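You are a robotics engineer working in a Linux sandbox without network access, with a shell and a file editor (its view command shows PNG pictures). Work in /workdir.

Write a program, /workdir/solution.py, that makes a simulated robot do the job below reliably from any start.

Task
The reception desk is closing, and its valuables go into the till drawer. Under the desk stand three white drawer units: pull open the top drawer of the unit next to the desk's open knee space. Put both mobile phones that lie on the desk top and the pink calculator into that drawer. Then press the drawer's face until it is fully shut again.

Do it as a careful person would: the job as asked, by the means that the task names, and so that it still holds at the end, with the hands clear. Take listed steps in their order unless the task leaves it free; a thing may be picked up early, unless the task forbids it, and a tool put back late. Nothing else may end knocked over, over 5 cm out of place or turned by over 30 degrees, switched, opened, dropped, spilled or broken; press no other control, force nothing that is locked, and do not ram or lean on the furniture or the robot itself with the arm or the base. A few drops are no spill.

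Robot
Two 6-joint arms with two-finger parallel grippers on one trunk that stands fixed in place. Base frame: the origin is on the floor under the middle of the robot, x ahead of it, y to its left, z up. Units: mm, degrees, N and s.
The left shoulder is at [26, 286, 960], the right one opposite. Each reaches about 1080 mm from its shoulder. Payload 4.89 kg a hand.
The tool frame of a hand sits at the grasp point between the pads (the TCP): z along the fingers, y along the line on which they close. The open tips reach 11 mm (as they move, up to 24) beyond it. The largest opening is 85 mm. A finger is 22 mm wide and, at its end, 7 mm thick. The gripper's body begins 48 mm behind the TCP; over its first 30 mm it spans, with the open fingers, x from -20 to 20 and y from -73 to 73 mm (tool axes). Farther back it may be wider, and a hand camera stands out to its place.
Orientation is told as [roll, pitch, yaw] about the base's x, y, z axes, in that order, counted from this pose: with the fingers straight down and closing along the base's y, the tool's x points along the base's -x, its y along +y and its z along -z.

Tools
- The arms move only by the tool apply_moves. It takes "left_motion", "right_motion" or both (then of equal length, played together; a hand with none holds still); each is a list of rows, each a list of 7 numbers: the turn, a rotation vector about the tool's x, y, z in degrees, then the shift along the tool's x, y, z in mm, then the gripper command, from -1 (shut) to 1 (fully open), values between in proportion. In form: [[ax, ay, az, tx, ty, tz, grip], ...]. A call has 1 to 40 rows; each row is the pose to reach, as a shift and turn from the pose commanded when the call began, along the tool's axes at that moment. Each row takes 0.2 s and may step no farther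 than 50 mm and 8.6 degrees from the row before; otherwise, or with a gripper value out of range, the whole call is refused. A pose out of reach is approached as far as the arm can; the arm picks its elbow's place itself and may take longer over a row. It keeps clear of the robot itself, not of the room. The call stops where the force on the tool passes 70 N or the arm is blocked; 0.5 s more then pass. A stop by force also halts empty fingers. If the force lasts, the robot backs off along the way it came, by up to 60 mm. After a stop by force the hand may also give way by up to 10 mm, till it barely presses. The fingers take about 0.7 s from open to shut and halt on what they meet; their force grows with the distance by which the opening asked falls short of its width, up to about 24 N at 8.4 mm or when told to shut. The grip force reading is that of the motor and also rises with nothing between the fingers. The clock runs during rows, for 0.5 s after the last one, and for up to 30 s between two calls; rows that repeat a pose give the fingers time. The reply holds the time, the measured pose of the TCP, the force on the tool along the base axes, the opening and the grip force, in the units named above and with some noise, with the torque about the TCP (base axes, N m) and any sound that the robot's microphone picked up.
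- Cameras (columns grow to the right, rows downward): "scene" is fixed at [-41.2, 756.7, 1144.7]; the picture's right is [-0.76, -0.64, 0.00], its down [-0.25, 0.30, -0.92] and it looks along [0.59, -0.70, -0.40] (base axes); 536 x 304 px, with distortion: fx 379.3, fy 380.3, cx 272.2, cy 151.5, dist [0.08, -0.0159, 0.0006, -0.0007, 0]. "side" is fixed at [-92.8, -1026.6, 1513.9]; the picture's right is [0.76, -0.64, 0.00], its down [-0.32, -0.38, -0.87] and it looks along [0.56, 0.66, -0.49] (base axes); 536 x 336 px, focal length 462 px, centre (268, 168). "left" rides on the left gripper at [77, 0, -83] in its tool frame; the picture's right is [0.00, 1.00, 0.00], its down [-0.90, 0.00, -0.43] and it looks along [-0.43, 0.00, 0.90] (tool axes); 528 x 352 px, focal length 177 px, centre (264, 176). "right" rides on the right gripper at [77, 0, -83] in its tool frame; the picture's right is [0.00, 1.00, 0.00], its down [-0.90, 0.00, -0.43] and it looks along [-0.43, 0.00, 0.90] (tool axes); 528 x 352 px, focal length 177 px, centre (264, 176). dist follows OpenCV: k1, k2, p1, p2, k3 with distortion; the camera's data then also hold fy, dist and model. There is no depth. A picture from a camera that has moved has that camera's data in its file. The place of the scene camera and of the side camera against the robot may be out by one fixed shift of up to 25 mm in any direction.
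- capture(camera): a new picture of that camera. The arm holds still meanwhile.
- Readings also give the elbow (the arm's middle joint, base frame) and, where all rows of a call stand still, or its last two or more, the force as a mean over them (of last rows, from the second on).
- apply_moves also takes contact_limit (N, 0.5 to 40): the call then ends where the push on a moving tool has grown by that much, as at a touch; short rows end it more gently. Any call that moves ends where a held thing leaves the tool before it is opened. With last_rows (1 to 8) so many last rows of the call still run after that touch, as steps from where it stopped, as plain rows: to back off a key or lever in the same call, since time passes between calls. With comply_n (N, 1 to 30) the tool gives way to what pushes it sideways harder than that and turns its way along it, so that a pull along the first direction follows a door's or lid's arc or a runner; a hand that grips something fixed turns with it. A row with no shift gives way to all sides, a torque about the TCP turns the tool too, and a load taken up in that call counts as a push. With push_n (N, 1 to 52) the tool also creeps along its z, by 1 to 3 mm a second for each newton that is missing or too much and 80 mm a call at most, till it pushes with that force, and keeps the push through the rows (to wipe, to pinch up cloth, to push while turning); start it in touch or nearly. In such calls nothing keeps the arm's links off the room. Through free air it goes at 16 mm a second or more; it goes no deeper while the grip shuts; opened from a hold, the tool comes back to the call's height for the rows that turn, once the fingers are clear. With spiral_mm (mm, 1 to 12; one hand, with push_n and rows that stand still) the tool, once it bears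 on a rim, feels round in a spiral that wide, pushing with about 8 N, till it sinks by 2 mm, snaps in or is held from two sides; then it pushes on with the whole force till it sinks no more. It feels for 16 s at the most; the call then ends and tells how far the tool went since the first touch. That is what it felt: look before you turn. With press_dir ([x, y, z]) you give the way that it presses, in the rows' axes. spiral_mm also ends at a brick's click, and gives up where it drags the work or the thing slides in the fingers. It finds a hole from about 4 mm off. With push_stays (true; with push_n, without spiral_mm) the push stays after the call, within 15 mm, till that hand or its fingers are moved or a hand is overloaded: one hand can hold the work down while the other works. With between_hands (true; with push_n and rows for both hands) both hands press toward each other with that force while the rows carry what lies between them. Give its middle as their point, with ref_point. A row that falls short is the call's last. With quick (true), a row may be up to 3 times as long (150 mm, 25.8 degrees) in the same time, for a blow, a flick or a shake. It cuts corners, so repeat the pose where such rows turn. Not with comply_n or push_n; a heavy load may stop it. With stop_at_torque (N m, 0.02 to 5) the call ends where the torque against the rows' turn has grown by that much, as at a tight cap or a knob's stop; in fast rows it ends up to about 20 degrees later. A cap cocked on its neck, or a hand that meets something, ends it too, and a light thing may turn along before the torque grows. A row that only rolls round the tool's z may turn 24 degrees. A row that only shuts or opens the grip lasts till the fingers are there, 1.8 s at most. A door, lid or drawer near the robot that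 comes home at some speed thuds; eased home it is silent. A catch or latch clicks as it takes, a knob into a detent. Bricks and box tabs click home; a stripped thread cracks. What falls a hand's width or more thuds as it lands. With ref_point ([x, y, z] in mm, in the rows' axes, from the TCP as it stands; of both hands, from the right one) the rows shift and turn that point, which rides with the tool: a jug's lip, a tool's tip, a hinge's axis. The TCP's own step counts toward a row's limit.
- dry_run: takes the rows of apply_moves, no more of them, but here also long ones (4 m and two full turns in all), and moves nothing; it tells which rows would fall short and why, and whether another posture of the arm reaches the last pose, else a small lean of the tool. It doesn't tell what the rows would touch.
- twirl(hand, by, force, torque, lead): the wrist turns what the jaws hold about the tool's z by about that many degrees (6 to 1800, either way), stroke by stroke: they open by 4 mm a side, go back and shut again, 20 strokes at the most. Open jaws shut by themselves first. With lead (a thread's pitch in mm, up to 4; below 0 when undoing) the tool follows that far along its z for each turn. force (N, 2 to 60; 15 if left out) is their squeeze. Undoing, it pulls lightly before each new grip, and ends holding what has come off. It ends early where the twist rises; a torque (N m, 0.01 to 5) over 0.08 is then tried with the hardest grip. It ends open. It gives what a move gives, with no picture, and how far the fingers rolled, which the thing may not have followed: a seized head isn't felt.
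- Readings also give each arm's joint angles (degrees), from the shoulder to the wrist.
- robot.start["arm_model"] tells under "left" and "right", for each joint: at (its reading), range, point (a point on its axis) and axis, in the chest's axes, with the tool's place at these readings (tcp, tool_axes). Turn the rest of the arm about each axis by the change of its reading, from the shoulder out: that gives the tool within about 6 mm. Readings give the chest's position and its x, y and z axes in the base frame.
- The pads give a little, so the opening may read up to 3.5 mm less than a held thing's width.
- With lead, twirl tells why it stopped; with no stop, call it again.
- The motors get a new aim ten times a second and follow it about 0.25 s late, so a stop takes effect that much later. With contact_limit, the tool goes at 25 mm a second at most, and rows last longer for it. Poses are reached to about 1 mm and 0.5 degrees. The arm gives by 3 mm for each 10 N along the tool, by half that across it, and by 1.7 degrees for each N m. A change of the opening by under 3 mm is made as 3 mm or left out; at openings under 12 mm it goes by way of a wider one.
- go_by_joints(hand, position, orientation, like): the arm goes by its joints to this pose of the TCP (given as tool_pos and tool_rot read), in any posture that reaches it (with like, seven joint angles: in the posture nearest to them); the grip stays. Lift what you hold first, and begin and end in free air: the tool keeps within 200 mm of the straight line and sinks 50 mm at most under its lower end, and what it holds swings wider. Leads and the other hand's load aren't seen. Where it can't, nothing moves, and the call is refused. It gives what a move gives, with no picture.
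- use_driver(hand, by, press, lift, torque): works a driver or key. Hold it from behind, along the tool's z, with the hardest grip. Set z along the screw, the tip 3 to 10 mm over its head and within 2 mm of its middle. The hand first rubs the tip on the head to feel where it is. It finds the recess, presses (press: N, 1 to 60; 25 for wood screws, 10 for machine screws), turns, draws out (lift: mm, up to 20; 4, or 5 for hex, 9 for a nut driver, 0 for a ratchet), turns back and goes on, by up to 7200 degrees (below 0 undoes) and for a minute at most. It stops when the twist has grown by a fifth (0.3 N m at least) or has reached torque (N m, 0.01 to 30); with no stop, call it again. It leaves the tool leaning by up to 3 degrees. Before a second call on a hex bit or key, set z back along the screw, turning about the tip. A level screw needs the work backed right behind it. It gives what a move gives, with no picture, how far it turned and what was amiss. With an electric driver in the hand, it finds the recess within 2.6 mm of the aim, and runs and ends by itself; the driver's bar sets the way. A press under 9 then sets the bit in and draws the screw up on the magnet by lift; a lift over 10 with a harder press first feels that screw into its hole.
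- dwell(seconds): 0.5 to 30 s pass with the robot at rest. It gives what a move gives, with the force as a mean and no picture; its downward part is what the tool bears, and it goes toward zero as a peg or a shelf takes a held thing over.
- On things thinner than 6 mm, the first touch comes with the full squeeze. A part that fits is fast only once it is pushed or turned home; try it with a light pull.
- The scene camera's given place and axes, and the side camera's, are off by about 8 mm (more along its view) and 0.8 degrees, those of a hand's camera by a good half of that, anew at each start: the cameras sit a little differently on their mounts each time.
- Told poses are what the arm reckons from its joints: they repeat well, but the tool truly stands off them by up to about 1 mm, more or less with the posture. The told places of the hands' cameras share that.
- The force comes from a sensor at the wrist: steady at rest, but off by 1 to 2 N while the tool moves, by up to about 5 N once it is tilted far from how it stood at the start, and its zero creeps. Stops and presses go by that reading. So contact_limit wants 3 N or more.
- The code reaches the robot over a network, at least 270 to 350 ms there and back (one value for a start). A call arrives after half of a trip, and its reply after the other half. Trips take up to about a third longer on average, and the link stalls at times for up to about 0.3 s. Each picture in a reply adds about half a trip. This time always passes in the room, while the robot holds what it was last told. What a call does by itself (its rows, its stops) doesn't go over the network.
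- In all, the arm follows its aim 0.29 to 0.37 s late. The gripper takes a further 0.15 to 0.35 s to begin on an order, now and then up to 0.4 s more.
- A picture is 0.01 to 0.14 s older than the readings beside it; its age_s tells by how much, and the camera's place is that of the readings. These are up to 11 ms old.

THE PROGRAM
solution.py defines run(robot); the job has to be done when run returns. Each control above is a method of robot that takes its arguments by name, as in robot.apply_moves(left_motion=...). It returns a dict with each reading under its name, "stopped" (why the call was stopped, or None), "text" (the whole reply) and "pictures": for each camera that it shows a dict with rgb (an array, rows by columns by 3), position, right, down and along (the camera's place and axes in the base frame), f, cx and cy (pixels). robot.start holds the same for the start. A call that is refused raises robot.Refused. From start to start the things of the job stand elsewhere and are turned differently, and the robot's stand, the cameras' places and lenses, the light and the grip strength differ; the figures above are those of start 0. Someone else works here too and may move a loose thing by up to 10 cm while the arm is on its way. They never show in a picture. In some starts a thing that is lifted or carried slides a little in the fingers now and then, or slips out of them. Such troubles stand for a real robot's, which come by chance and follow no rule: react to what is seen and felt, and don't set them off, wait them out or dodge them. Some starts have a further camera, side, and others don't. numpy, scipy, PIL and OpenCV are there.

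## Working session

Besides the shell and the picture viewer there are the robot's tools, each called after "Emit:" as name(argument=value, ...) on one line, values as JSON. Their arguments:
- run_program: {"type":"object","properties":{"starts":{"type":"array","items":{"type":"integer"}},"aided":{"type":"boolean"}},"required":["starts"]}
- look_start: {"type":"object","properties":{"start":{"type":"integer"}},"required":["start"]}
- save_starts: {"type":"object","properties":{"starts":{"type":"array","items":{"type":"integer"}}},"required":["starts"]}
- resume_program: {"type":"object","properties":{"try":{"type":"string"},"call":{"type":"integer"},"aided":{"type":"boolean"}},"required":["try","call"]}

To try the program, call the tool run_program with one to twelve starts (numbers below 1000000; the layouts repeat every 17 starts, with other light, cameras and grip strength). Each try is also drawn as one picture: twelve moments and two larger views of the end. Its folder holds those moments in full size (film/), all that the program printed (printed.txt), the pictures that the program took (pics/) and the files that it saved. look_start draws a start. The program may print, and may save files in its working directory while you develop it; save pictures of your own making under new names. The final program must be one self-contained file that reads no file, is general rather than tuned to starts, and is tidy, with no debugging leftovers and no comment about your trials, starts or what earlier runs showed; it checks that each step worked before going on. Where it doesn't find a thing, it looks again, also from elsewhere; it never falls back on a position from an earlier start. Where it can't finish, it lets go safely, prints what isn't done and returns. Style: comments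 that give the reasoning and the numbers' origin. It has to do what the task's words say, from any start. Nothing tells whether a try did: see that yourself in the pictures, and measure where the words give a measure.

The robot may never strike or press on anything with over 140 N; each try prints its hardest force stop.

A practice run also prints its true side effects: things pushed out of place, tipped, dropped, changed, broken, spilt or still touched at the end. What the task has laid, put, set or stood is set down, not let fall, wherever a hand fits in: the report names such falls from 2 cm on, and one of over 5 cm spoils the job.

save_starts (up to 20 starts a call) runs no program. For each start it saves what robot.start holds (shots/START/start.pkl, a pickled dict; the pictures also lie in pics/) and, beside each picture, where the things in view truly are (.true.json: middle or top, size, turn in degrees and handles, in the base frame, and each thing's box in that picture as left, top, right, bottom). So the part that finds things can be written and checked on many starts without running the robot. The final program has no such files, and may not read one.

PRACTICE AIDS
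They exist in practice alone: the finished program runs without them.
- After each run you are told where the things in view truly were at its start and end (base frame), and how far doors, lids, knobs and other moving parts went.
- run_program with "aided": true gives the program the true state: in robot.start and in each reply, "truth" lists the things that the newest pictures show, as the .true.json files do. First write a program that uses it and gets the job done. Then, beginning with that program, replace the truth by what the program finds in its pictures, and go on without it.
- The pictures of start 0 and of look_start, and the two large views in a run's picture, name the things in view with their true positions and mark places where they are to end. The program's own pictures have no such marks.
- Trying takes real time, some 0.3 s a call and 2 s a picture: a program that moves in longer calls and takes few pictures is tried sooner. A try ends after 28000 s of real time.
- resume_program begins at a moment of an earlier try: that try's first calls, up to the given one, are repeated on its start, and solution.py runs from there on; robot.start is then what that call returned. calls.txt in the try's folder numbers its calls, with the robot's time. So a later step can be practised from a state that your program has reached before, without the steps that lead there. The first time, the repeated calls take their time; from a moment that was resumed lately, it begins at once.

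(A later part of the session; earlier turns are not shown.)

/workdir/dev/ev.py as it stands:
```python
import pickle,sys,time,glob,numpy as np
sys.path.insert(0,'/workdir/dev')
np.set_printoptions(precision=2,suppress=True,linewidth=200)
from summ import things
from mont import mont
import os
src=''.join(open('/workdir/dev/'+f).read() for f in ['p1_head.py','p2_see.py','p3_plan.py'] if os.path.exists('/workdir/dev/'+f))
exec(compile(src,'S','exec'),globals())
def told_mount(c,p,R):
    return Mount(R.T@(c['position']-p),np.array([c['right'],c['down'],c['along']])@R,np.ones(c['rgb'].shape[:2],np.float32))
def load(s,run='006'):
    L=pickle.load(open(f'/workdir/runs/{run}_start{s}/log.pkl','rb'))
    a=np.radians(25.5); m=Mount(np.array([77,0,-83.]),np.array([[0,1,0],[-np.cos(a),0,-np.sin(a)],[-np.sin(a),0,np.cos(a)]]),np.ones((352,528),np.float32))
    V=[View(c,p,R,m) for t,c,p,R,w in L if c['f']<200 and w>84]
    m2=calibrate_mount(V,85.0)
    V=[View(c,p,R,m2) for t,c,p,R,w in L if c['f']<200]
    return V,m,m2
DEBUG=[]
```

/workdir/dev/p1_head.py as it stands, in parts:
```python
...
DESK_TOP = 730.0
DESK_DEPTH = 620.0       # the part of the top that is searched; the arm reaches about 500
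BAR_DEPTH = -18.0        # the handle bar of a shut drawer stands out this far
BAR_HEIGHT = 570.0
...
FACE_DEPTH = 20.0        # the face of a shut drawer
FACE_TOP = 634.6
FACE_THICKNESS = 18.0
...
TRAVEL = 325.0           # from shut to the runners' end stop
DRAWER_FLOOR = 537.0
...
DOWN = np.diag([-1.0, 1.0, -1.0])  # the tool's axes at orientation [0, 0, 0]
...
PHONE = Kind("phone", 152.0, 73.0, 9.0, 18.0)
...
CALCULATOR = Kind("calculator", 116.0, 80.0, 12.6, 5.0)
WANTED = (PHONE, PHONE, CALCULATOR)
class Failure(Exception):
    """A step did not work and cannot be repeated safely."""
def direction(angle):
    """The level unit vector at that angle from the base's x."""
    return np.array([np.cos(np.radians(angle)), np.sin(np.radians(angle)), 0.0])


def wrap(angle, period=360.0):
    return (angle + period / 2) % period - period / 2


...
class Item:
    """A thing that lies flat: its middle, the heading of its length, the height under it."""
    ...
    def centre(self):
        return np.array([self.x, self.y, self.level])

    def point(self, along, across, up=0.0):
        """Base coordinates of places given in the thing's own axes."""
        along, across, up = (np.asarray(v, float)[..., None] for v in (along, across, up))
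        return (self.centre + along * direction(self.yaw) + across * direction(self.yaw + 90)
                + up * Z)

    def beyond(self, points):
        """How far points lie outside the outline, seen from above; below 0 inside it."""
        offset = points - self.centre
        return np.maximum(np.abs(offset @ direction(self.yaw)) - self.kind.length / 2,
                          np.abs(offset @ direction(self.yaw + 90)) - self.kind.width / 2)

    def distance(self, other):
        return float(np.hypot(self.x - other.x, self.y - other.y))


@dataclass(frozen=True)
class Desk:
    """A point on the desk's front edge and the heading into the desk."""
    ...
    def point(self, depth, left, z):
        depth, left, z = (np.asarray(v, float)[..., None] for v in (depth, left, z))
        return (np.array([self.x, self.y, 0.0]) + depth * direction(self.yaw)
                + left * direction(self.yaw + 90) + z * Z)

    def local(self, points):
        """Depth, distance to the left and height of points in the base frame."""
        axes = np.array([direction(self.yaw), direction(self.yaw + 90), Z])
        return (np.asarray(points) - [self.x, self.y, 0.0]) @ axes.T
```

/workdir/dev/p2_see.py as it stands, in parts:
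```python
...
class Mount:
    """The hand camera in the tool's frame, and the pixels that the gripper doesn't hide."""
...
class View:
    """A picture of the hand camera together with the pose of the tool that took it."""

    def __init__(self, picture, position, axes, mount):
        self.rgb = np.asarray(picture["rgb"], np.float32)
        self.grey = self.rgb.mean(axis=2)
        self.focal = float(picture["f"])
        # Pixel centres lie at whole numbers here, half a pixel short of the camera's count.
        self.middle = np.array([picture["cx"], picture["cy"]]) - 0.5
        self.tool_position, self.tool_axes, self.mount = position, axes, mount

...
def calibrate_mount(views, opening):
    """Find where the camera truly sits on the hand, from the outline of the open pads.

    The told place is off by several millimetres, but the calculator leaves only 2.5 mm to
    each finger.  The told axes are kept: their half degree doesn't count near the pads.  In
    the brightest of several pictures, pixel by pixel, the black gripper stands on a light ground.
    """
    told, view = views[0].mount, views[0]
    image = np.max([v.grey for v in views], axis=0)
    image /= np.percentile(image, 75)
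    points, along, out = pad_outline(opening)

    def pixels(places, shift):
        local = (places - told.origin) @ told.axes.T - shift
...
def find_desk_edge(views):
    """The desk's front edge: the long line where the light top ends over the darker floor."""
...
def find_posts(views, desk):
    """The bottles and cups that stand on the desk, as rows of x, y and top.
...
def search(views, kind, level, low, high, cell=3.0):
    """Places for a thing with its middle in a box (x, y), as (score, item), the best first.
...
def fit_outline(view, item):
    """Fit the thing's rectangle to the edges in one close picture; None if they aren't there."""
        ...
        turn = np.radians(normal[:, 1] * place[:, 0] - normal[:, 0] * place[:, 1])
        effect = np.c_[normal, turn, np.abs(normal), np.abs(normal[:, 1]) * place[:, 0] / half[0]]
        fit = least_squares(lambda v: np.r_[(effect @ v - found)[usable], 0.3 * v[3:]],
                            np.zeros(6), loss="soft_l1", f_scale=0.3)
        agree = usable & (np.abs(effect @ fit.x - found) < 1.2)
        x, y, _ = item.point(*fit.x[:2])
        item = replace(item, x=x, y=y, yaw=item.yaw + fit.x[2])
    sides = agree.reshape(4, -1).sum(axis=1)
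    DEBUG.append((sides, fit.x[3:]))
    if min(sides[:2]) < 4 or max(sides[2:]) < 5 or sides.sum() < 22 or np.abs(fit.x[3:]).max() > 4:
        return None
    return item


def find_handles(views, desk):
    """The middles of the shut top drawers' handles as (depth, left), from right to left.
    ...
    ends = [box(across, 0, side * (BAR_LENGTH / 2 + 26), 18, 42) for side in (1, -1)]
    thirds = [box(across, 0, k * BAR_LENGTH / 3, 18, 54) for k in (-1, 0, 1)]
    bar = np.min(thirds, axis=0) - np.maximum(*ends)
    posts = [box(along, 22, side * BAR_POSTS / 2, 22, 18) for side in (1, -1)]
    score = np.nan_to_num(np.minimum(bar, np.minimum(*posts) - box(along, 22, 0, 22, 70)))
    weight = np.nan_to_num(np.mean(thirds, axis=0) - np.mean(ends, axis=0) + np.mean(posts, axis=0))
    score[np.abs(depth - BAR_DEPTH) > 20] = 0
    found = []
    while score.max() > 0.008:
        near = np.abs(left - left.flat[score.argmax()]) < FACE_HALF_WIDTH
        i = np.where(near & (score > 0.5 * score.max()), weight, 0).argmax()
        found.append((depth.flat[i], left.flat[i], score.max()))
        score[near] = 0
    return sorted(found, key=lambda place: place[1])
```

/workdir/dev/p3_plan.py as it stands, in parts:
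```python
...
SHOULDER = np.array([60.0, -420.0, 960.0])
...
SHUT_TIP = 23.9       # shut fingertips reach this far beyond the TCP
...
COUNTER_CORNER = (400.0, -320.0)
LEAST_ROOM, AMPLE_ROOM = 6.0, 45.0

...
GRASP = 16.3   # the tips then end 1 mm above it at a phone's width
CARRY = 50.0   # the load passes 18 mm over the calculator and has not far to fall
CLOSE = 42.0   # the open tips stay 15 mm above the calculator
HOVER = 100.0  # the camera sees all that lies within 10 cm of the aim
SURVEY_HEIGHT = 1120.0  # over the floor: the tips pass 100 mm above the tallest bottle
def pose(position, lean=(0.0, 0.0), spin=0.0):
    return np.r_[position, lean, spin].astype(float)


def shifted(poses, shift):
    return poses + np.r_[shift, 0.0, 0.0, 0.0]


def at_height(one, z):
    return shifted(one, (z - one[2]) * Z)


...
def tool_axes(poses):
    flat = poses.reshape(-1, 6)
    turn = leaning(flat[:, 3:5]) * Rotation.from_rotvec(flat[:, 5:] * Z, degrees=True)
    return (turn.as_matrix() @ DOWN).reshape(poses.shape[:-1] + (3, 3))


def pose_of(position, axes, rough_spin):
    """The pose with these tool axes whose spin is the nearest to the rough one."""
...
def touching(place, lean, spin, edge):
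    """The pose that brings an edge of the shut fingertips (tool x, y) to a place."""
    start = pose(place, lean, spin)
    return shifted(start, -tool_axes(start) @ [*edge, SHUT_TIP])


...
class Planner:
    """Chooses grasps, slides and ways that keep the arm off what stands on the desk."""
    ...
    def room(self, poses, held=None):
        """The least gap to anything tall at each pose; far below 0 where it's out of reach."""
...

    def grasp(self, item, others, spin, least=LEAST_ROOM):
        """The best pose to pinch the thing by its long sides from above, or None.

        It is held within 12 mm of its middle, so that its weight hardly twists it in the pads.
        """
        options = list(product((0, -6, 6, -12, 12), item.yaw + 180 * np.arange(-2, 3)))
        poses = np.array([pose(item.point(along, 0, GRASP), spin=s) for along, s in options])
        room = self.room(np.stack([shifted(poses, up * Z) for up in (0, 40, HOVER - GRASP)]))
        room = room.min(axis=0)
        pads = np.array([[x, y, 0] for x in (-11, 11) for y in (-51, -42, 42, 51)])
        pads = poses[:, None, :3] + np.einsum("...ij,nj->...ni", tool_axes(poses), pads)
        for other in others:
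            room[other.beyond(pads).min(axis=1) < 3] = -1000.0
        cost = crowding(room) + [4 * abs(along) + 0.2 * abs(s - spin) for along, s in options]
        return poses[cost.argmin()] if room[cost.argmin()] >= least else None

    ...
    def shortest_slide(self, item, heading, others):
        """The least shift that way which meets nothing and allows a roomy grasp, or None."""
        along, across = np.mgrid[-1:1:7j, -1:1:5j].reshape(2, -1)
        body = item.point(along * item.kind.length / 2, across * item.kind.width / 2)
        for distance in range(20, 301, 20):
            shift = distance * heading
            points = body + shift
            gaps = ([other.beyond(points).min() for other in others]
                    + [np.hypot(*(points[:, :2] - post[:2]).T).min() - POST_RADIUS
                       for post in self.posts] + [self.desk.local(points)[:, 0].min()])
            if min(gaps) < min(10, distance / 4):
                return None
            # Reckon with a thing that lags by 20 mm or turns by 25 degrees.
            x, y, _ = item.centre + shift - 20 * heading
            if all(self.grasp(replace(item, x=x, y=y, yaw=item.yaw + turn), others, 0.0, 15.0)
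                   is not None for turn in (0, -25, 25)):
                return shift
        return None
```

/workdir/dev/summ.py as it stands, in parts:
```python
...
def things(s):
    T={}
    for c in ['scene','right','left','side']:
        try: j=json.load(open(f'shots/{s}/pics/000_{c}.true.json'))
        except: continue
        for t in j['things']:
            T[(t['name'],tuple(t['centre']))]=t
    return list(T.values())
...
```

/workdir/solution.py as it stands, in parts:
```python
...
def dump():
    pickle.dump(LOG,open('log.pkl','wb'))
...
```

```bash
cd /workdir
python3 - <<'EOF'
s=open('/workdir/dev/p2_see.py').read()
s=s.replace("while score.max() > 0.008:","while score.max() > 0.045:  # handles reach 0.07 to 0.18, other things 0.03")
s=s.replace("found.append((depth.flat[i], left.flat[i], score.max()))","found.append((depth.flat[i], left.flat[i]))")
s=s.replace("    DEBUG.append((sides, fit.x[3:]))\n","")
open('/workdir/dev/p2_see.py','w').write(s)
s=open('/workdir/dev/p3_plan.py').read()
s=s.replace("LEAST_ROOM, AMPLE_ROOM = 6.0, 45.0","LEAST_ROOM, FAIR_ROOM, AMPLE_ROOM = 5.0, 18.0, 45.0")
s=s.replace("def grasp(self, item, others, spin, least=LEAST_ROOM):","def grasp(self, item, others, spin, least):")
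s=s.replace("""others, 0.0, 15.0)
                   is not None for turn in (0, -25, 25)):""","""others, 0.0,
                              FAIR_ROOM) is not None for turn in (0, -25, 25)):""")
open('/workdir/dev/p3_plan.py','w').write(s)
EOF
cat > dev/p4_job.py <<'EOF'


# ======================================================================== moving

OPEN, SHUT = 85.0, 0.0
TOUCH = 4.5  # the force reading is off by up to 2 N while the tool moves


class Arm:
    """One arm: its last readings, its moves and its camera."""

    def __init__(self, robot, side):
        self.robot, self.side = robot, side
        self.opening = OPEN
        self.mount = None
        self.read(robot.start)

    def read(self, reply):
        self.position = np.array(reply[f"{self.side}_tool_pos"], float)
        self.axes = Rotation.from_euler("xyz", reply[f"{self.side}_tool_rot"],
                                        degrees=True).as_matrix() @ DOWN
        joints = reply[f"{self.side}_joint angles"]
        self.pose = pose_of(self.position, self.axes, joints[0] - joints[6])
        self.width = reply[f"{self.side}_gripper_width"]

    def move(self, *waypoints, step=40.0, **options):
        """Go through the poses at step mm a row.  Returns why it was stopped, or None."""
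        poses, last = [], self.pose
        for target in waypoints:
            change = target - last
            turn = np.linalg.norm(change[3:5]) + abs(change[5])
            count = int(np.ceil(max(np.linalg.norm(change[:3]) / step, turn / 7.0)))
            poses += [last + change * k / count for k in range(1, count + 1)]
            last = target
        poses.append(last)  # one row more lets the arm settle before it is read
        for first in range(0, len(poses), 40):
            # Rows count from the measured pose, so errors of one call don't carry into the next.
            part = np.array(poses[first:first + 40])
            turns = Rotation.from_matrix(self.axes.T @ tool_axes(part)).as_rotvec(degrees=True)
            stopped = self.send(np.c_[turns, (part[:, :3] - self.position) @ self.axes], options)
            if stopped:
                return stopped
        return None

    def go(self, *waypoints, **options):
        """A move that has to arrive."""
        stopped = self.move(*waypoints, **options)
        if stopped or np.linalg.norm(self.position - waypoints[-1][:3]) > 15:
            raise Failure(f"the {self.side} arm did not arrive ({stopped or 'it fell short'})")

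    def grip(self, opening, **options):
        self.opening = opening
        return self.send(np.zeros((2, 6)), options)

    def send(self, motion, options):
        rows = np.c_[motion, np.full(len(motion), 2 * self.opening / OPEN - 1)].tolist()
        reply = self.robot.apply_moves(**{f"{self.side}_motion": rows}, **options)
        self.read(reply)
        return reply["stopped"]

    def look(self):
        picture = self.robot.capture(camera=self.side)["pictures"][self.side]
        if self.mount is None:  # as told, until it is calibrated
            axes = np.array([picture["right"], picture["down"], picture["along"]], float)
            self.mount = Mount((picture["position"] - self.position) @ self.axes, axes @ self.axes,
                               np.ones(picture["rgb"].shape[:2], np.float32))
        return View(picture, self.position, self.axes, self.mount)


# ======================================================================== the job

# Places (x, y, lean) from which the hand camera sees all of the desk that the arm can reach,
# and a second set for what glare or a finger hid in the first.
SURVEY = ((630, -100, 10), (630, -380, 10), (630, -660, 10),
          (790, -720, 6), (800, -450, 6), (770, -180, 8))
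SECOND_SURVEY = ((700, -40, 14), (760, -300, 14), (760, -560, 14), (700, -780, 14),
                 (590, -520, 14), (590, -240, 14))

# Places (depth, left) in the open drawer for things that lie crosswise.  The gripper is 146 mm
# wide, so only two rows fit between the drawer's front and the desk's edge.
FRONT_ROW, BACK_ROW = -203.0, -105.0
PLACES = {PHONE: ((FRONT_ROW, 68), (BACK_ROW, -20), (FRONT_ROW, -68), (BACK_ROW, -68),
                  (BACK_ROW, 68), (FRONT_ROW, 0)),
          CALCULATOR: ((FRONT_ROW, -85), (BACK_ROW, -20), (BACK_ROW, -85), (FRONT_ROW, 85),
                       (BACK_ROW, 85), (FRONT_ROW, 0))}


class Job:
    """The task's steps, and what is known about the desk, the drawer and the things."""

    def __init__(self, robot):
        self.robot = robot
        self.arm = Arm(robot, "right")
        self.desk = self.planner = None
        self.lying = []    # things on the desk, as last seen
        self.stowed = []   # things seen in the drawer
        self.doubted = []  # places that looked right from afar but not from near
        self.held = None   # the kind of thing in the hand
        self.opened = self.shut_again = False

    def do(self):
        self.make_room()
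        self.survey()
        self.find_drawer()
        self.open_drawer()
        self.stow_things()
        self.shut_drawer()

    def missing(self):
        kinds = list(WANTED)
        for item in self.stowed:
            if item.kind in kinds:
                kinds.remove(item.kind)
        return kinds

    def at(self, depth, left, z, lean=0.0, spin=0.0):
        """A pose in the desk's axes, with the fingers leaning toward the desk."""
        return pose(self.desk.point(depth, left, z), lean * direction(self.desk.yaw)[:2],
                    self.desk.yaw + spin)

    def travel(self, goal):
        self.arm.go(*self.planner.way(self.arm.pose, goal))

    def rise(self, z):
        self.arm.go(at_height(self.arm.pose, max(z, self.arm.position[2])))

    # ---- Looking round

    def make_room(self):
        """The left hand starts above the drawer; it waits high up on its own side instead."""
        left = Arm(self.robot, "left")
        left.go(at_height(left.pose, 1100), pose((450, 700, 1100)))

    def pictures_from(self, places):
        views = []
        for x, y, lean in places:
            self.arm.go(pose((x, y, SURVEY_HEIGHT), (lean, 0)))
            views.append(self.arm.look())
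        return views

    def survey(self):
        """Calibrate the camera, then find the desk, what stands on it and the things."""
        self.rise(SURVEY_HEIGHT)
        views = []
        for places in (SURVEY, SECOND_SURVEY):
            views += self.pictures_from(places)
            mount = calibrate_mount(views, OPEN)
            if mount is None:
                continue
            for view in views:
                view.mount = mount
            self.desk = find_desk_edge(views)
            if self.desk:
                break
        else:
            raise Failure("the fingers or the desk's edge can't be made out in the pictures")
        self.arm.mount = mount
        self.planner = Planner(self.desk, find_posts(views, self.desk))
        self.note_things(views)

    def note_things(self, views):
        """Take the likeliest places on the desk for the things that are still wanted."""
        low, high = (self.desk.x, -1100.0), (self.desk.x + DESK_DEPTH, 400.0)
        self.lying = []
        for kind, least in ((PHONE, 0.4), (CALCULATOR, 0.12)):
            found = [(score * 0.3 ** sum(item.distance(d) < 40 for d in self.doubted), item)
                     for score, item in search(views, kind, DESK_TOP, low, high) if score > least]
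            found.sort(key=lambda entry: -entry[0])
            self.lying += [item for _, item in found[:self.missing().count(kind)]]

    def look_again(self, places):
        x, y, lean = places[0]
        self.travel(pose((x, y, SURVEY_HEIGHT), (lean, 0)))
        self.note_things(self.pictures_from(places))

    def spot(self, item, others, reach=130.0):
        """Where the thing lies now, from a new picture; None if it isn't near its old place."""
        view = self.arm.look()
        found = search([view], item.kind, item.level, item.centre[:2] - reach,
                       item.centre[:2] + reach)
        for score, guess in sorted(found, key=lambda e: e[1].distance(item) / 500 - e[0]):
            if score < 0.2 or any(other.beyond(guess.centre) < 0 for other in others):
                continue
            exact = fit_outline(view, guess)
            if exact:
                return exact
            if score > 0.5:  # plainly there, but glare or the fingers hide too much of its edge
                return item if guess.lies_like(item, 6, 5) else guess
        return None

    # ---- The drawer

    def find_drawer(self):
        """Put the desk's origin in front of the wanted drawer, and feel how deep its face lies.

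        The knee space is on the right, so the wanted unit is the last one on that side.
        """
        def look_from(left, depth):
            self.arm.go(self.at(depth, left, 750, lean=28))
            return self.arm.look()

        middle = self.desk.local([self.desk.x, 200.0, 0.0])[1]  # about where the left hand was
        self.travel(self.at(-170, middle - 220, 900, lean=20))
        views = [look_from(middle + aside, -170) for aside in (-220, 0, 170)]
        for depth in (-150, -130, -190):
            handles = find_handles(views, self.desk)
            left = handles[0][1] if handles else middle
            views.append(look_from(left, depth))
            facing = [h for h in find_handles(views[-1:], self.desk) if abs(h[1] - left) < 30]
            if handles and facing:
                break
        else:
            raise Failure("the drawer's handle was not found")
        self.move_origin(facing[0][0] - BAR_DEPTH, facing[0][1])
        self.arm.grip(SHUT)
        self.arm.go(at_height(self.pressing(-70), 700), self.pressing(-70), self.pressing(2))
        self.move_origin(self.feel_face(FACE_DEPTH + 20, TOUCH) - FACE_DEPTH, 0)
        self.arm.go(self.pressing(-70))

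    def move_origin(self, depth, left):
        self.desk = self.planner.desk = Desk(*self.desk.point(depth, left, 0)[:2], self.desk.yaw)

    def pressing(self, depth):
        """The pose whose shut fingertips touch the drawer's face at that depth, beside the handle.

        Far out the hand stands nearly upright, as the wrist would meet the robot's own shelf;
        farther in it leans more and more, to get under the desk's edge.
        """
        lean = np.interp(depth, (-250, -40), (18, 60))
        aim = self.at(depth, -125, 605, lean, 90)
        return touching(aim[:3], aim[3:5], aim[5], (0, -7.5))

    def tip_depth(self):
        return self.desk.local(self.arm.position + self.arm.axes @ [0, -7.5, SHUT_TIP])[0]

    def feel_face(self, deepest, force):
        """Press slowly until the force is reached; returns the depth of the fingertips."""
        if not self.arm.move(self.pressing(deepest), step=2, contact_limit=force):
            raise Failure("the drawer's face is not where it was seen")
        return self.tip_depth()

    def open_drawer(self):
        """Pull it out by the handle as far as the wrist has room, then on by its front panel."""
        first_pull = 135.0  # leaves the upright gripper 30 mm to the desk's edge
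        for _ in range(3):
            # The bar lies 4 mm down the pads, which keeps the upper finger off the face.
            grasp = self.at(BAR_DEPTH, 0, BAR_HEIGHT, 42, 90)
            back = -tool_axes(grasp)[:, 2]
            self.arm.grip(36)
            self.arm.go(shifted(grasp, 90 * back), shifted(grasp, 45 * back))
            self.arm.move(shifted(grasp, 4 * back), step=5, contact_limit=8)
            self.arm.grip(SHUT)
            if 6 < self.arm.width < 16:  # the bar is 11.5 mm thick
                break
            self.arm.grip(36)
            self.arm.go(shifted(grasp, 90 * back))
        else:
            raise Failure("the drawer's handle could not be gripped")
        out = -direction(self.desk.yaw)
        gripped = self.arm.pose
        self.opened = True
        self.arm.go(shifted(gripped, 25 * out), step=4)  # slowly off the catch
        self.arm.go(shifted(gripped, first_pull * out), step=15)
        if self.arm.width < 6:
            raise Failure("the handle slipped out of the fingers")
        self.arm.grip(36)
        self.arm.go(shifted(self.arm.pose, 60 * back + 20 * Z))

        panel = FACE_DEPTH + FACE_THICKNESS / 2
        self.arm.grip(51)
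        self.arm.go(at_height(self.arm.pose, 700), self.at(panel - first_pull, -60, 700, 0, 90),
                    self.at(panel - first_pull, -60, FACE_TOP + 30, 0, 90))
        # The tips end 25 mm down the panel, above the drawer box's own front wall.
        self.arm.go(at_height(self.arm.pose, FACE_TOP - 4), step=5, contact_limit=8)
        self.arm.grip(SHUT, comply_n=3)
        if abs(self.arm.width - FACE_THICKNESS) > 5:
            raise Failure("the drawer did not come out with the handle")
        self.arm.go(self.at(panel - TRAVEL + 3, self.desk.local(self.arm.position)[1],
                            self.arm.position[2], 0, 90), step=15)
        self.arm.grip(51)
        self.rise(DESK_TOP + HOVER)
        self.arm.grip(OPEN)

    def shut_drawer(self):
        """Press the face home, no harder than needed, and feel that it is back in its place."""
        face = FACE_DEPTH - TRAVEL
        self.travel(self.at(-60, -150, DESK_TOP + HOVER, 0, 90))
        self.arm.grip(SHUT)
        self.arm.go(at_height(self.pressing(face - 18), 690), self.pressing(face - 18))
        self.arm.go(*[self.pressing(depth) for depth in np.linspace(face, -15, 8)], step=12)
        for force in (12, 26, 40):
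            self.feel_face(FACE_DEPTH + 30, force)
            self.arm.go(self.pressing(self.tip_depth() - 15), step=5)
            if self.feel_face(FACE_DEPTH + 30, TOUCH) > FACE_DEPTH - 1.2:
                self.shut_again = True
                break
        self.arm.go(self.pressing(-70), step=20)
        self.rise(DESK_TOP + HOVER)
        self.arm.grip(OPEN)

    # ---- The things

    def stow_things(self):
        """Take the nearest thing first, which clears the way for any that has to be slid."""
        surveys = [SECOND_SURVEY, SURVEY, SECOND_SURVEY, SURVEY]
        for _ in range(30):  # a go for each thing, and many to spare for slides and slips
            if not self.missing():
                return
            if not self.lying:
                if not surveys:
                    return
                self.look_again(surveys.pop(0))
                continue
            self.lying.sort(key=lambda item: np.linalg.norm(item.centre - SHOULDER))
            item = self.fetch(self.lying.pop(0))
            if item:
                self.lying.insert(0, item)

    def fetch(self, item):
        """One go at a thing.  Returns it as last seen if it still lies on the desk."""
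        spin = self.arm.pose[5]
        least = FAIR_ROOM
        if self.planner.grasp(item, self.lying, spin, least) is None:
            slide = self.planner.slide(item, self.lying)
            if slide:
                return self.slide(item, slide[0])
            least = LEAST_ROOM
        # Someone may move the thing at any time, so each stage down begins with a new look.
        for height, shift, turn in ((HOVER, 25, 15), (CLOSE, 8, 6), (GRASP, 8, 5)):
            grasp = self.planner.grasp(item, self.lying, self.arm.pose[5], least)
            if grasp is None:
                if height == HOVER:
                    print(f"The {item.kind.name} lies where the arm can neither take nor slide it.")
                    return None
                break
            above = at_height(grasp, item.level + max(height, CLOSE))
            if height == HOVER:
                self.travel(above)
            else:
                self.arm.go(above, step=20)
            if height == GRASP and self.arm.move(grasp, step=4, contact_limit=TOUCH):
                break
            seen = self.spot(item, self.lying)
            if seen is None:
                return self.recover(item)
            item, unmoved = seen, seen.lies_like(item, shift, turn)
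            if not unmoved:
                break
            least = LEAST_ROOM
        else:
            self.arm.grip(SHUT)
            if abs(self.arm.width - item.kind.width) < 4:
                self.held = item.kind
                return self.carry(item)
            self.arm.grip(OPEN)
        self.rise(DESK_TOP + HOVER)
        return item

    def recover(self, item):
        """Look for a thing from higher up, where more of the desk is seen."""
        self.rise(DESK_TOP + HOVER)
        seen = self.spot(item, self.lying, 180.0)
        higher = shifted(self.arm.pose, 110 * Z - 40 * direction(self.desk.yaw))
        if seen is None and self.planner.room(higher) > LEAST_ROOM:
            self.travel(higher)
            seen = self.spot(item, self.lying, 220.0)
        if seen is None:
            self.doubted.append(item)
        return seen

    def slide(self, item, first):
        """Draw the thing to where it can be pinched; returns it as it then lies."""
        self.travel(shifted(first, 60 * Z))
        seen = self.spot(item, self.lying)
        if seen is None:
            return self.recover(item)
        slide = self.planner.slide(seen, self.lying)
        if slide is None or not seen.lies_like(item, 25, 15):
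            return seen
        first, last = slide
        self.travel(shifted(first, 60 * Z))
        self.arm.grip(SHUT)
        self.arm.go(shifted(first, 15 * Z), step=20)
        # 5 mm below the thing's top is still above the desk: no touch means it has been moved.
        if self.arm.move(shifted(first, -5 * Z), step=3, contact_limit=TOUCH):
            # 7 N on rubber holds far better than the thing's 9 N on the smooth desk.
            self.arm.move(at_height(last, self.arm.position[2]), step=8, push_n=7,
                          press_dir=(-Z @ self.arm.axes).tolist())
            x, y, _ = seen.centre + self.arm.position - first[:3]
            seen = replace(seen, x=x, y=y)
        self.arm.go(shifted(self.arm.pose, 60 * Z), step=20)
        self.arm.grip(OPEN)
        return self.spot(seen, self.lying) or self.recover(seen)

    def holding(self):
        return abs(self.arm.width - self.held.width) < 5

    def carry(self, item):
        """Bring the thing into the drawer.  Returns it if it slipped out onto the desk."""
        z = DESK_TOP + CARRY
        spin = 90 if self.arm.pose[5] > self.desk.yaw else -90
        lifted = at_height(self.arm.pose, z)
        # It crosses the desk's edge above the drawer's opening, never above the floor.
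        way = self.planner.way(lifted, self.at(45, -150, z, 0, spin), item.kind)
        stopped = (self.arm.move(lifted, step=10)
                   or self.arm.move(*way, self.at(-15, -80, z, 0, spin),
                                    self.at(BACK_ROW, 0, z, 0, spin),
                                    self.at(BACK_ROW, 0, DRAWER_FLOOR + CARRY + 5, 0, spin),
                                    step=25))
        if self.holding():
            if stopped:
                raise Failure(f"the hand met something with the {item.kind.name} ({stopped})")
            self.lay_down()
        else:
            self.held = None
        self.arm.grip(OPEN)
        return self.check_where_it_lies(item.kind)

    def lay_down(self):
        """Set the held thing on a free place of the drawer's floor."""
        kind, spin = self.held, self.arm.pose[5] - self.desk.yaw
        # It may have slid in the fingers on the way.
        guess = Item(kind, *self.arm.position[:2], self.arm.pose[5], self.arm.position[2] - GRASP)
        seen = fit_outline(self.arm.look(), guess) or guess
        offset = (seen.centre - guess.centre) @ direction(guess.yaw) * direction(guess.yaw)

        def fault(place):
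            there = replace(guess, x=place[0], y=place[1])
            along, across = np.mgrid[-1:1:9j, -1:1:5j].reshape(2, -1)
            needed = there.point(along * (kind.length / 2 + 5), across * 52)  # with open fingers
            return (sum((other.beyond(needed) < 0).sum() for other in self.stowed)
                    + 1000 * (self.planner.room(shifted(place, -offset)) < 0))

        place = min((self.at(depth, left, self.arm.position[2], 0, spin)
                     for depth, left in PLACES[kind]), key=fault)
        place = shifted(place, -offset)
        if not self.arm.move(place, step=15):
            self.arm.move(at_height(place, DRAWER_FLOOR + GRASP - 8), step=3, contact_limit=6)
        self.held = None

    def check_where_it_lies(self, kind):
        """After the thing has left the hand: note it if it's in the drawer, else return it."""
        x, y, _ = self.arm.position
        depth = self.desk.local(self.arm.position)[0]
        item = Item(kind, x, y, self.arm.pose[5], DESK_TOP)
        if depth > -60 and self.arm.position[2] > DESK_TOP:
            seen = self.recover(item)
            if seen or depth > 100:
                return seen
            self.arm.go(self.at(BACK_ROW, -40, DESK_TOP + HOVER, 0, self.arm.pose[5]))
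        for z in (DRAWER_FLOOR + HOVER + 20, DESK_TOP + HOVER):
            self.arm.go(at_height(self.arm.pose, z))
            middle = replace(item, x=self.arm.position[0], y=self.arm.position[1],
                             level=DRAWER_FLOOR)
            seen = self.spot(middle, self.stowed, 170.0)
            if seen:
                self.stowed.append(seen)
                break
        self.rise(DESK_TOP + HOVER)
        return None

    # ---- Giving up

    def let_go(self):
        """Set down what is held where the hand is, open the fingers and draw back."""
        if self.held and self.holding():
            self.arm.move(at_height(self.arm.pose, DRAWER_FLOOR), step=4, contact_limit=6)
        self.held = None
        self.arm.grip(min(self.arm.width + 25, OPEN))
        self.arm.move(shifted(self.arm.pose, -70 * self.arm.axes[:, 2]), step=5, contact_limit=15)

    def report(self):
        undone = [f"a {kind.name} is not in the drawer" for kind in self.missing()]
        if not self.opened:
            undone.insert(0, "the drawer was not opened")
        elif not self.shut_again:
            undone.append("the drawer is not fully shut")
        print("Not done: " + "; ".join(undone) + "." if undone else
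              "Both phones and the calculator are in the drawer, and it is shut.")


def run(robot):
    job = Job(robot)
    try:
        job.do()
    except (Failure, robot.Refused) as trouble:
        print(f"Stopped: {trouble}")
        job.let_go()
    job.report()
EOF
python3 - <<'EOF'
s=open('/workdir/dev/p1_head.py').read()
s=s.replace('''        return float(np.hypot(self.x - other.x, self.y - other.y))
''','''        return float(np.hypot(self.x - other.x, self.y - other.y))

    def lies_like(self, other, shift, turn):
        return self.distance(other) < shift and abs(wrap(self.yaw - other.yaw, 180.0)) < turn
''')
open('/workdir/dev/p1_head.py','w').write(s)
EOF
cat > dev/hooks.py <<'EOF'


# ---------------- dev hooks
import pickle, sys, traceback
np.set_printoptions(precision=1, suppress=True, linewidth=200)
LOG = []; OUT = open('log.txt', 'w'); STATE = {}
def say(*a): print(*a, file=OUT, flush=True)
def who():
    f = sys._getframe(2); n = []
    while f and len(n) < 5:
        if f.f_code.co_name not in ('move', 'go', 'do', 'run', '_w', 'send', '_run'): n.append(f'{f.f_code.co_name}:{f.f_lineno}')
        f = f.f_back
    return '<'.join(n[:2])
_read = Arm.read
def read(self, reply):
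    _read(self, reply); self.reply = reply
Arm.read = read
_send = Arm.send
def send(self, motion, options):
    r = _send(self, motion, options); R = self.reply
    snd = [l for l in R['text'].split('\n') if 'sound' in l.lower() or 'heard' in l.lower()]
    say(f"t{R['time']:.1f} {who()} n{len(motion)} {options or ''} p{self.pose} F{R[self.side+'_contact_force']} T{R[self.side+'_ft_torque']} w{self.width}", (r or '').split('\n')[0][:110], *snd)
    return r
Arm.send = send
def look(self):
    r = self.robot.capture(camera=self.side); picture = r["pictures"][self.side]
    if self.mount is None:
        axes = np.array([picture["right"], picture["down"], picture["along"]], float)
        self.mount = Mount((picture["position"] - self.position) @ self.axes, axes @ self.axes, np.ones(picture["rgb"].shape[:2], np.float32))
    T = [t for t in r.get('truth', []) if t['name'] in ('mobile phone', 'calculator')]
    STATE['T'] = T
    LOG.append((who(), picture, self.position, self.axes, self.width, T, (self.mount.origin, self.mount.axes)))
    say(f'  PIC {len(LOG)-1}', [(t['name'][:4], *t['centre'], round(wrap(t['yaw'] + 90, 180)), t.get('tilt')) for t in T])
    return View(picture, self.position, self.axes, self.mount)
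Arm.look = look
def show(it):
    if it is None: return 'None'
    s = f'{it.kind.name[:4]}({it.x:.1f},{it.y:.1f},{wrap(it.yaw,180):.1f},L{it.level:.0f})'
    T = [t for t in STATE.get('T', []) if t['name'][0] == ('m' if it.kind is PHONE else 'c')]
    if T:
        t = min(T, key=lambda t: np.hypot(t['centre'][0] - it.x, t['centre'][1] - it.y)); d = it.centre - t['centre']
        s += f" err al{d@direction(it.yaw):.1f} ac{d@direction(it.yaw+90):.1f} y{wrap(it.yaw-90-t['yaw'],180):.1f}"
    return s
def trace(owner, name, fmt):
    f = owner[name] if isinstance(owner, dict) else getattr(owner, name)
    def _w(*a, **k):
        r = f(*a, **k); say('  ' + name, fmt(r, *a)); return r
    if isinstance(owner, dict): owner[name] = _w
    else: setattr(owner, name, _w)
G = globals()
trace(G, 'search', lambda r, *a: [(round(s, 2), int(i.x), int(i.y), int(i.yaw)) for s, i in r[:4]])
trace(G, 'fit_outline', lambda r, *a: show(r))
trace(G, 'find_handles', lambda r, *a: np.array(r).tolist())
trace(G, 'find_posts', lambda r, *a: r.round().tolist())
trace(G, 'find_desk_edge', lambda r, *a: r)
trace(G, 'calibrate_mount', lambda r, *a: r and r.origin)
trace(Job, 'move_origin', lambda r, j, *a: (a, j.desk))
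trace(Job, 'feel_face', lambda r, *a: r)
_run = run
def run(robot):
    try: _run(robot)
    except Exception: traceback.print_exc(file=sys.stdout)
    pickle.dump(LOG, open('log.pkl', 'wb'))
EOF
cat > dev/build.sh <<'EOF'
#!/bin/sh
cd /workdir
cat dev/p1_head.py dev/p2_see.py dev/p3_plan.py dev/p4_job.py > solution.py
[ "$1" = dev ] && cat dev/hooks.py >> solution.py
python3 -c "import ast;ast.parse(open('/workdir/solution.py').read())" && wc -l solution.py
EOF
chmod +x dev/build.sh; dev/build.sh dev
```

```text
1184 solution.py
```

Emit:
run_program(starts=[2], aided=true)

```text
start 2: the program ran to its end; ended at 230 s after 101 calls; force stops 0; side effects: none; picture: runs/007_start2/film.png
truly, at the start (base frame, mm): top supplies pedestal drawer middle [813.0, 230.0, 556.0], slid to 0.0 (shut 0.0, open 325.0); mobile phone middle [883.0, -285.0, 734.0], turned 170.0 degrees; mobile phone middle [734.0, -323.0, 734.0], turned -136.0 degrees; calculator middle [887.0, -484.0, 738.0], turned -10.0 degrees; desk bell middle [760.0, 250.0, 761.0], turned -90.0 degrees; shaker cup lid middle [660.0, -625.0, 867.0], turned 90.0 degrees; shaker cup middle [660.0, -625.0, 798.0], turned 90.0 degrees
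truly, at the end (base frame, mm): top supplies pedestal drawer middle [488.0, 230.0, 556.0], slid to 325.0 (shut 0.0, open 325.0); mobile phone middle [547.0, 210.0, 542.0], turned -180.0 degrees; top supplies pedestal drawer inside top [543.0, 230.0, 537.0], turned -90.0 degrees; mobile phone middle [443.0, 297.0, 542.0], turned -180.0 degrees; calculator middle [450.0, 144.0, 545.0], turned 0.0 degrees
truly, parts that move: top supplies pedestal drawer slides from 0 (shut) to 325 (open) mm: 0 at the start, 0 to 325 on the way, 325 at the end; cash box key turns from 0 (shut) to 90 (open) degrees: -0 at the start, -0 to -0 on the way, -0 at the end; cash box lid turns from 0 (shut) to 105 (open) degrees: -0 at the start, -0 to -0 on the way, -0 at the end; middle supplies pedestal drawer slides from 0 (shut) to 325 (open) mm: 0 at the start, 0 to 0 on the way, 0 at the end
Stopped: the right arm did not arrive (it fell short)
Not done: the drawer is not fully shut.
```

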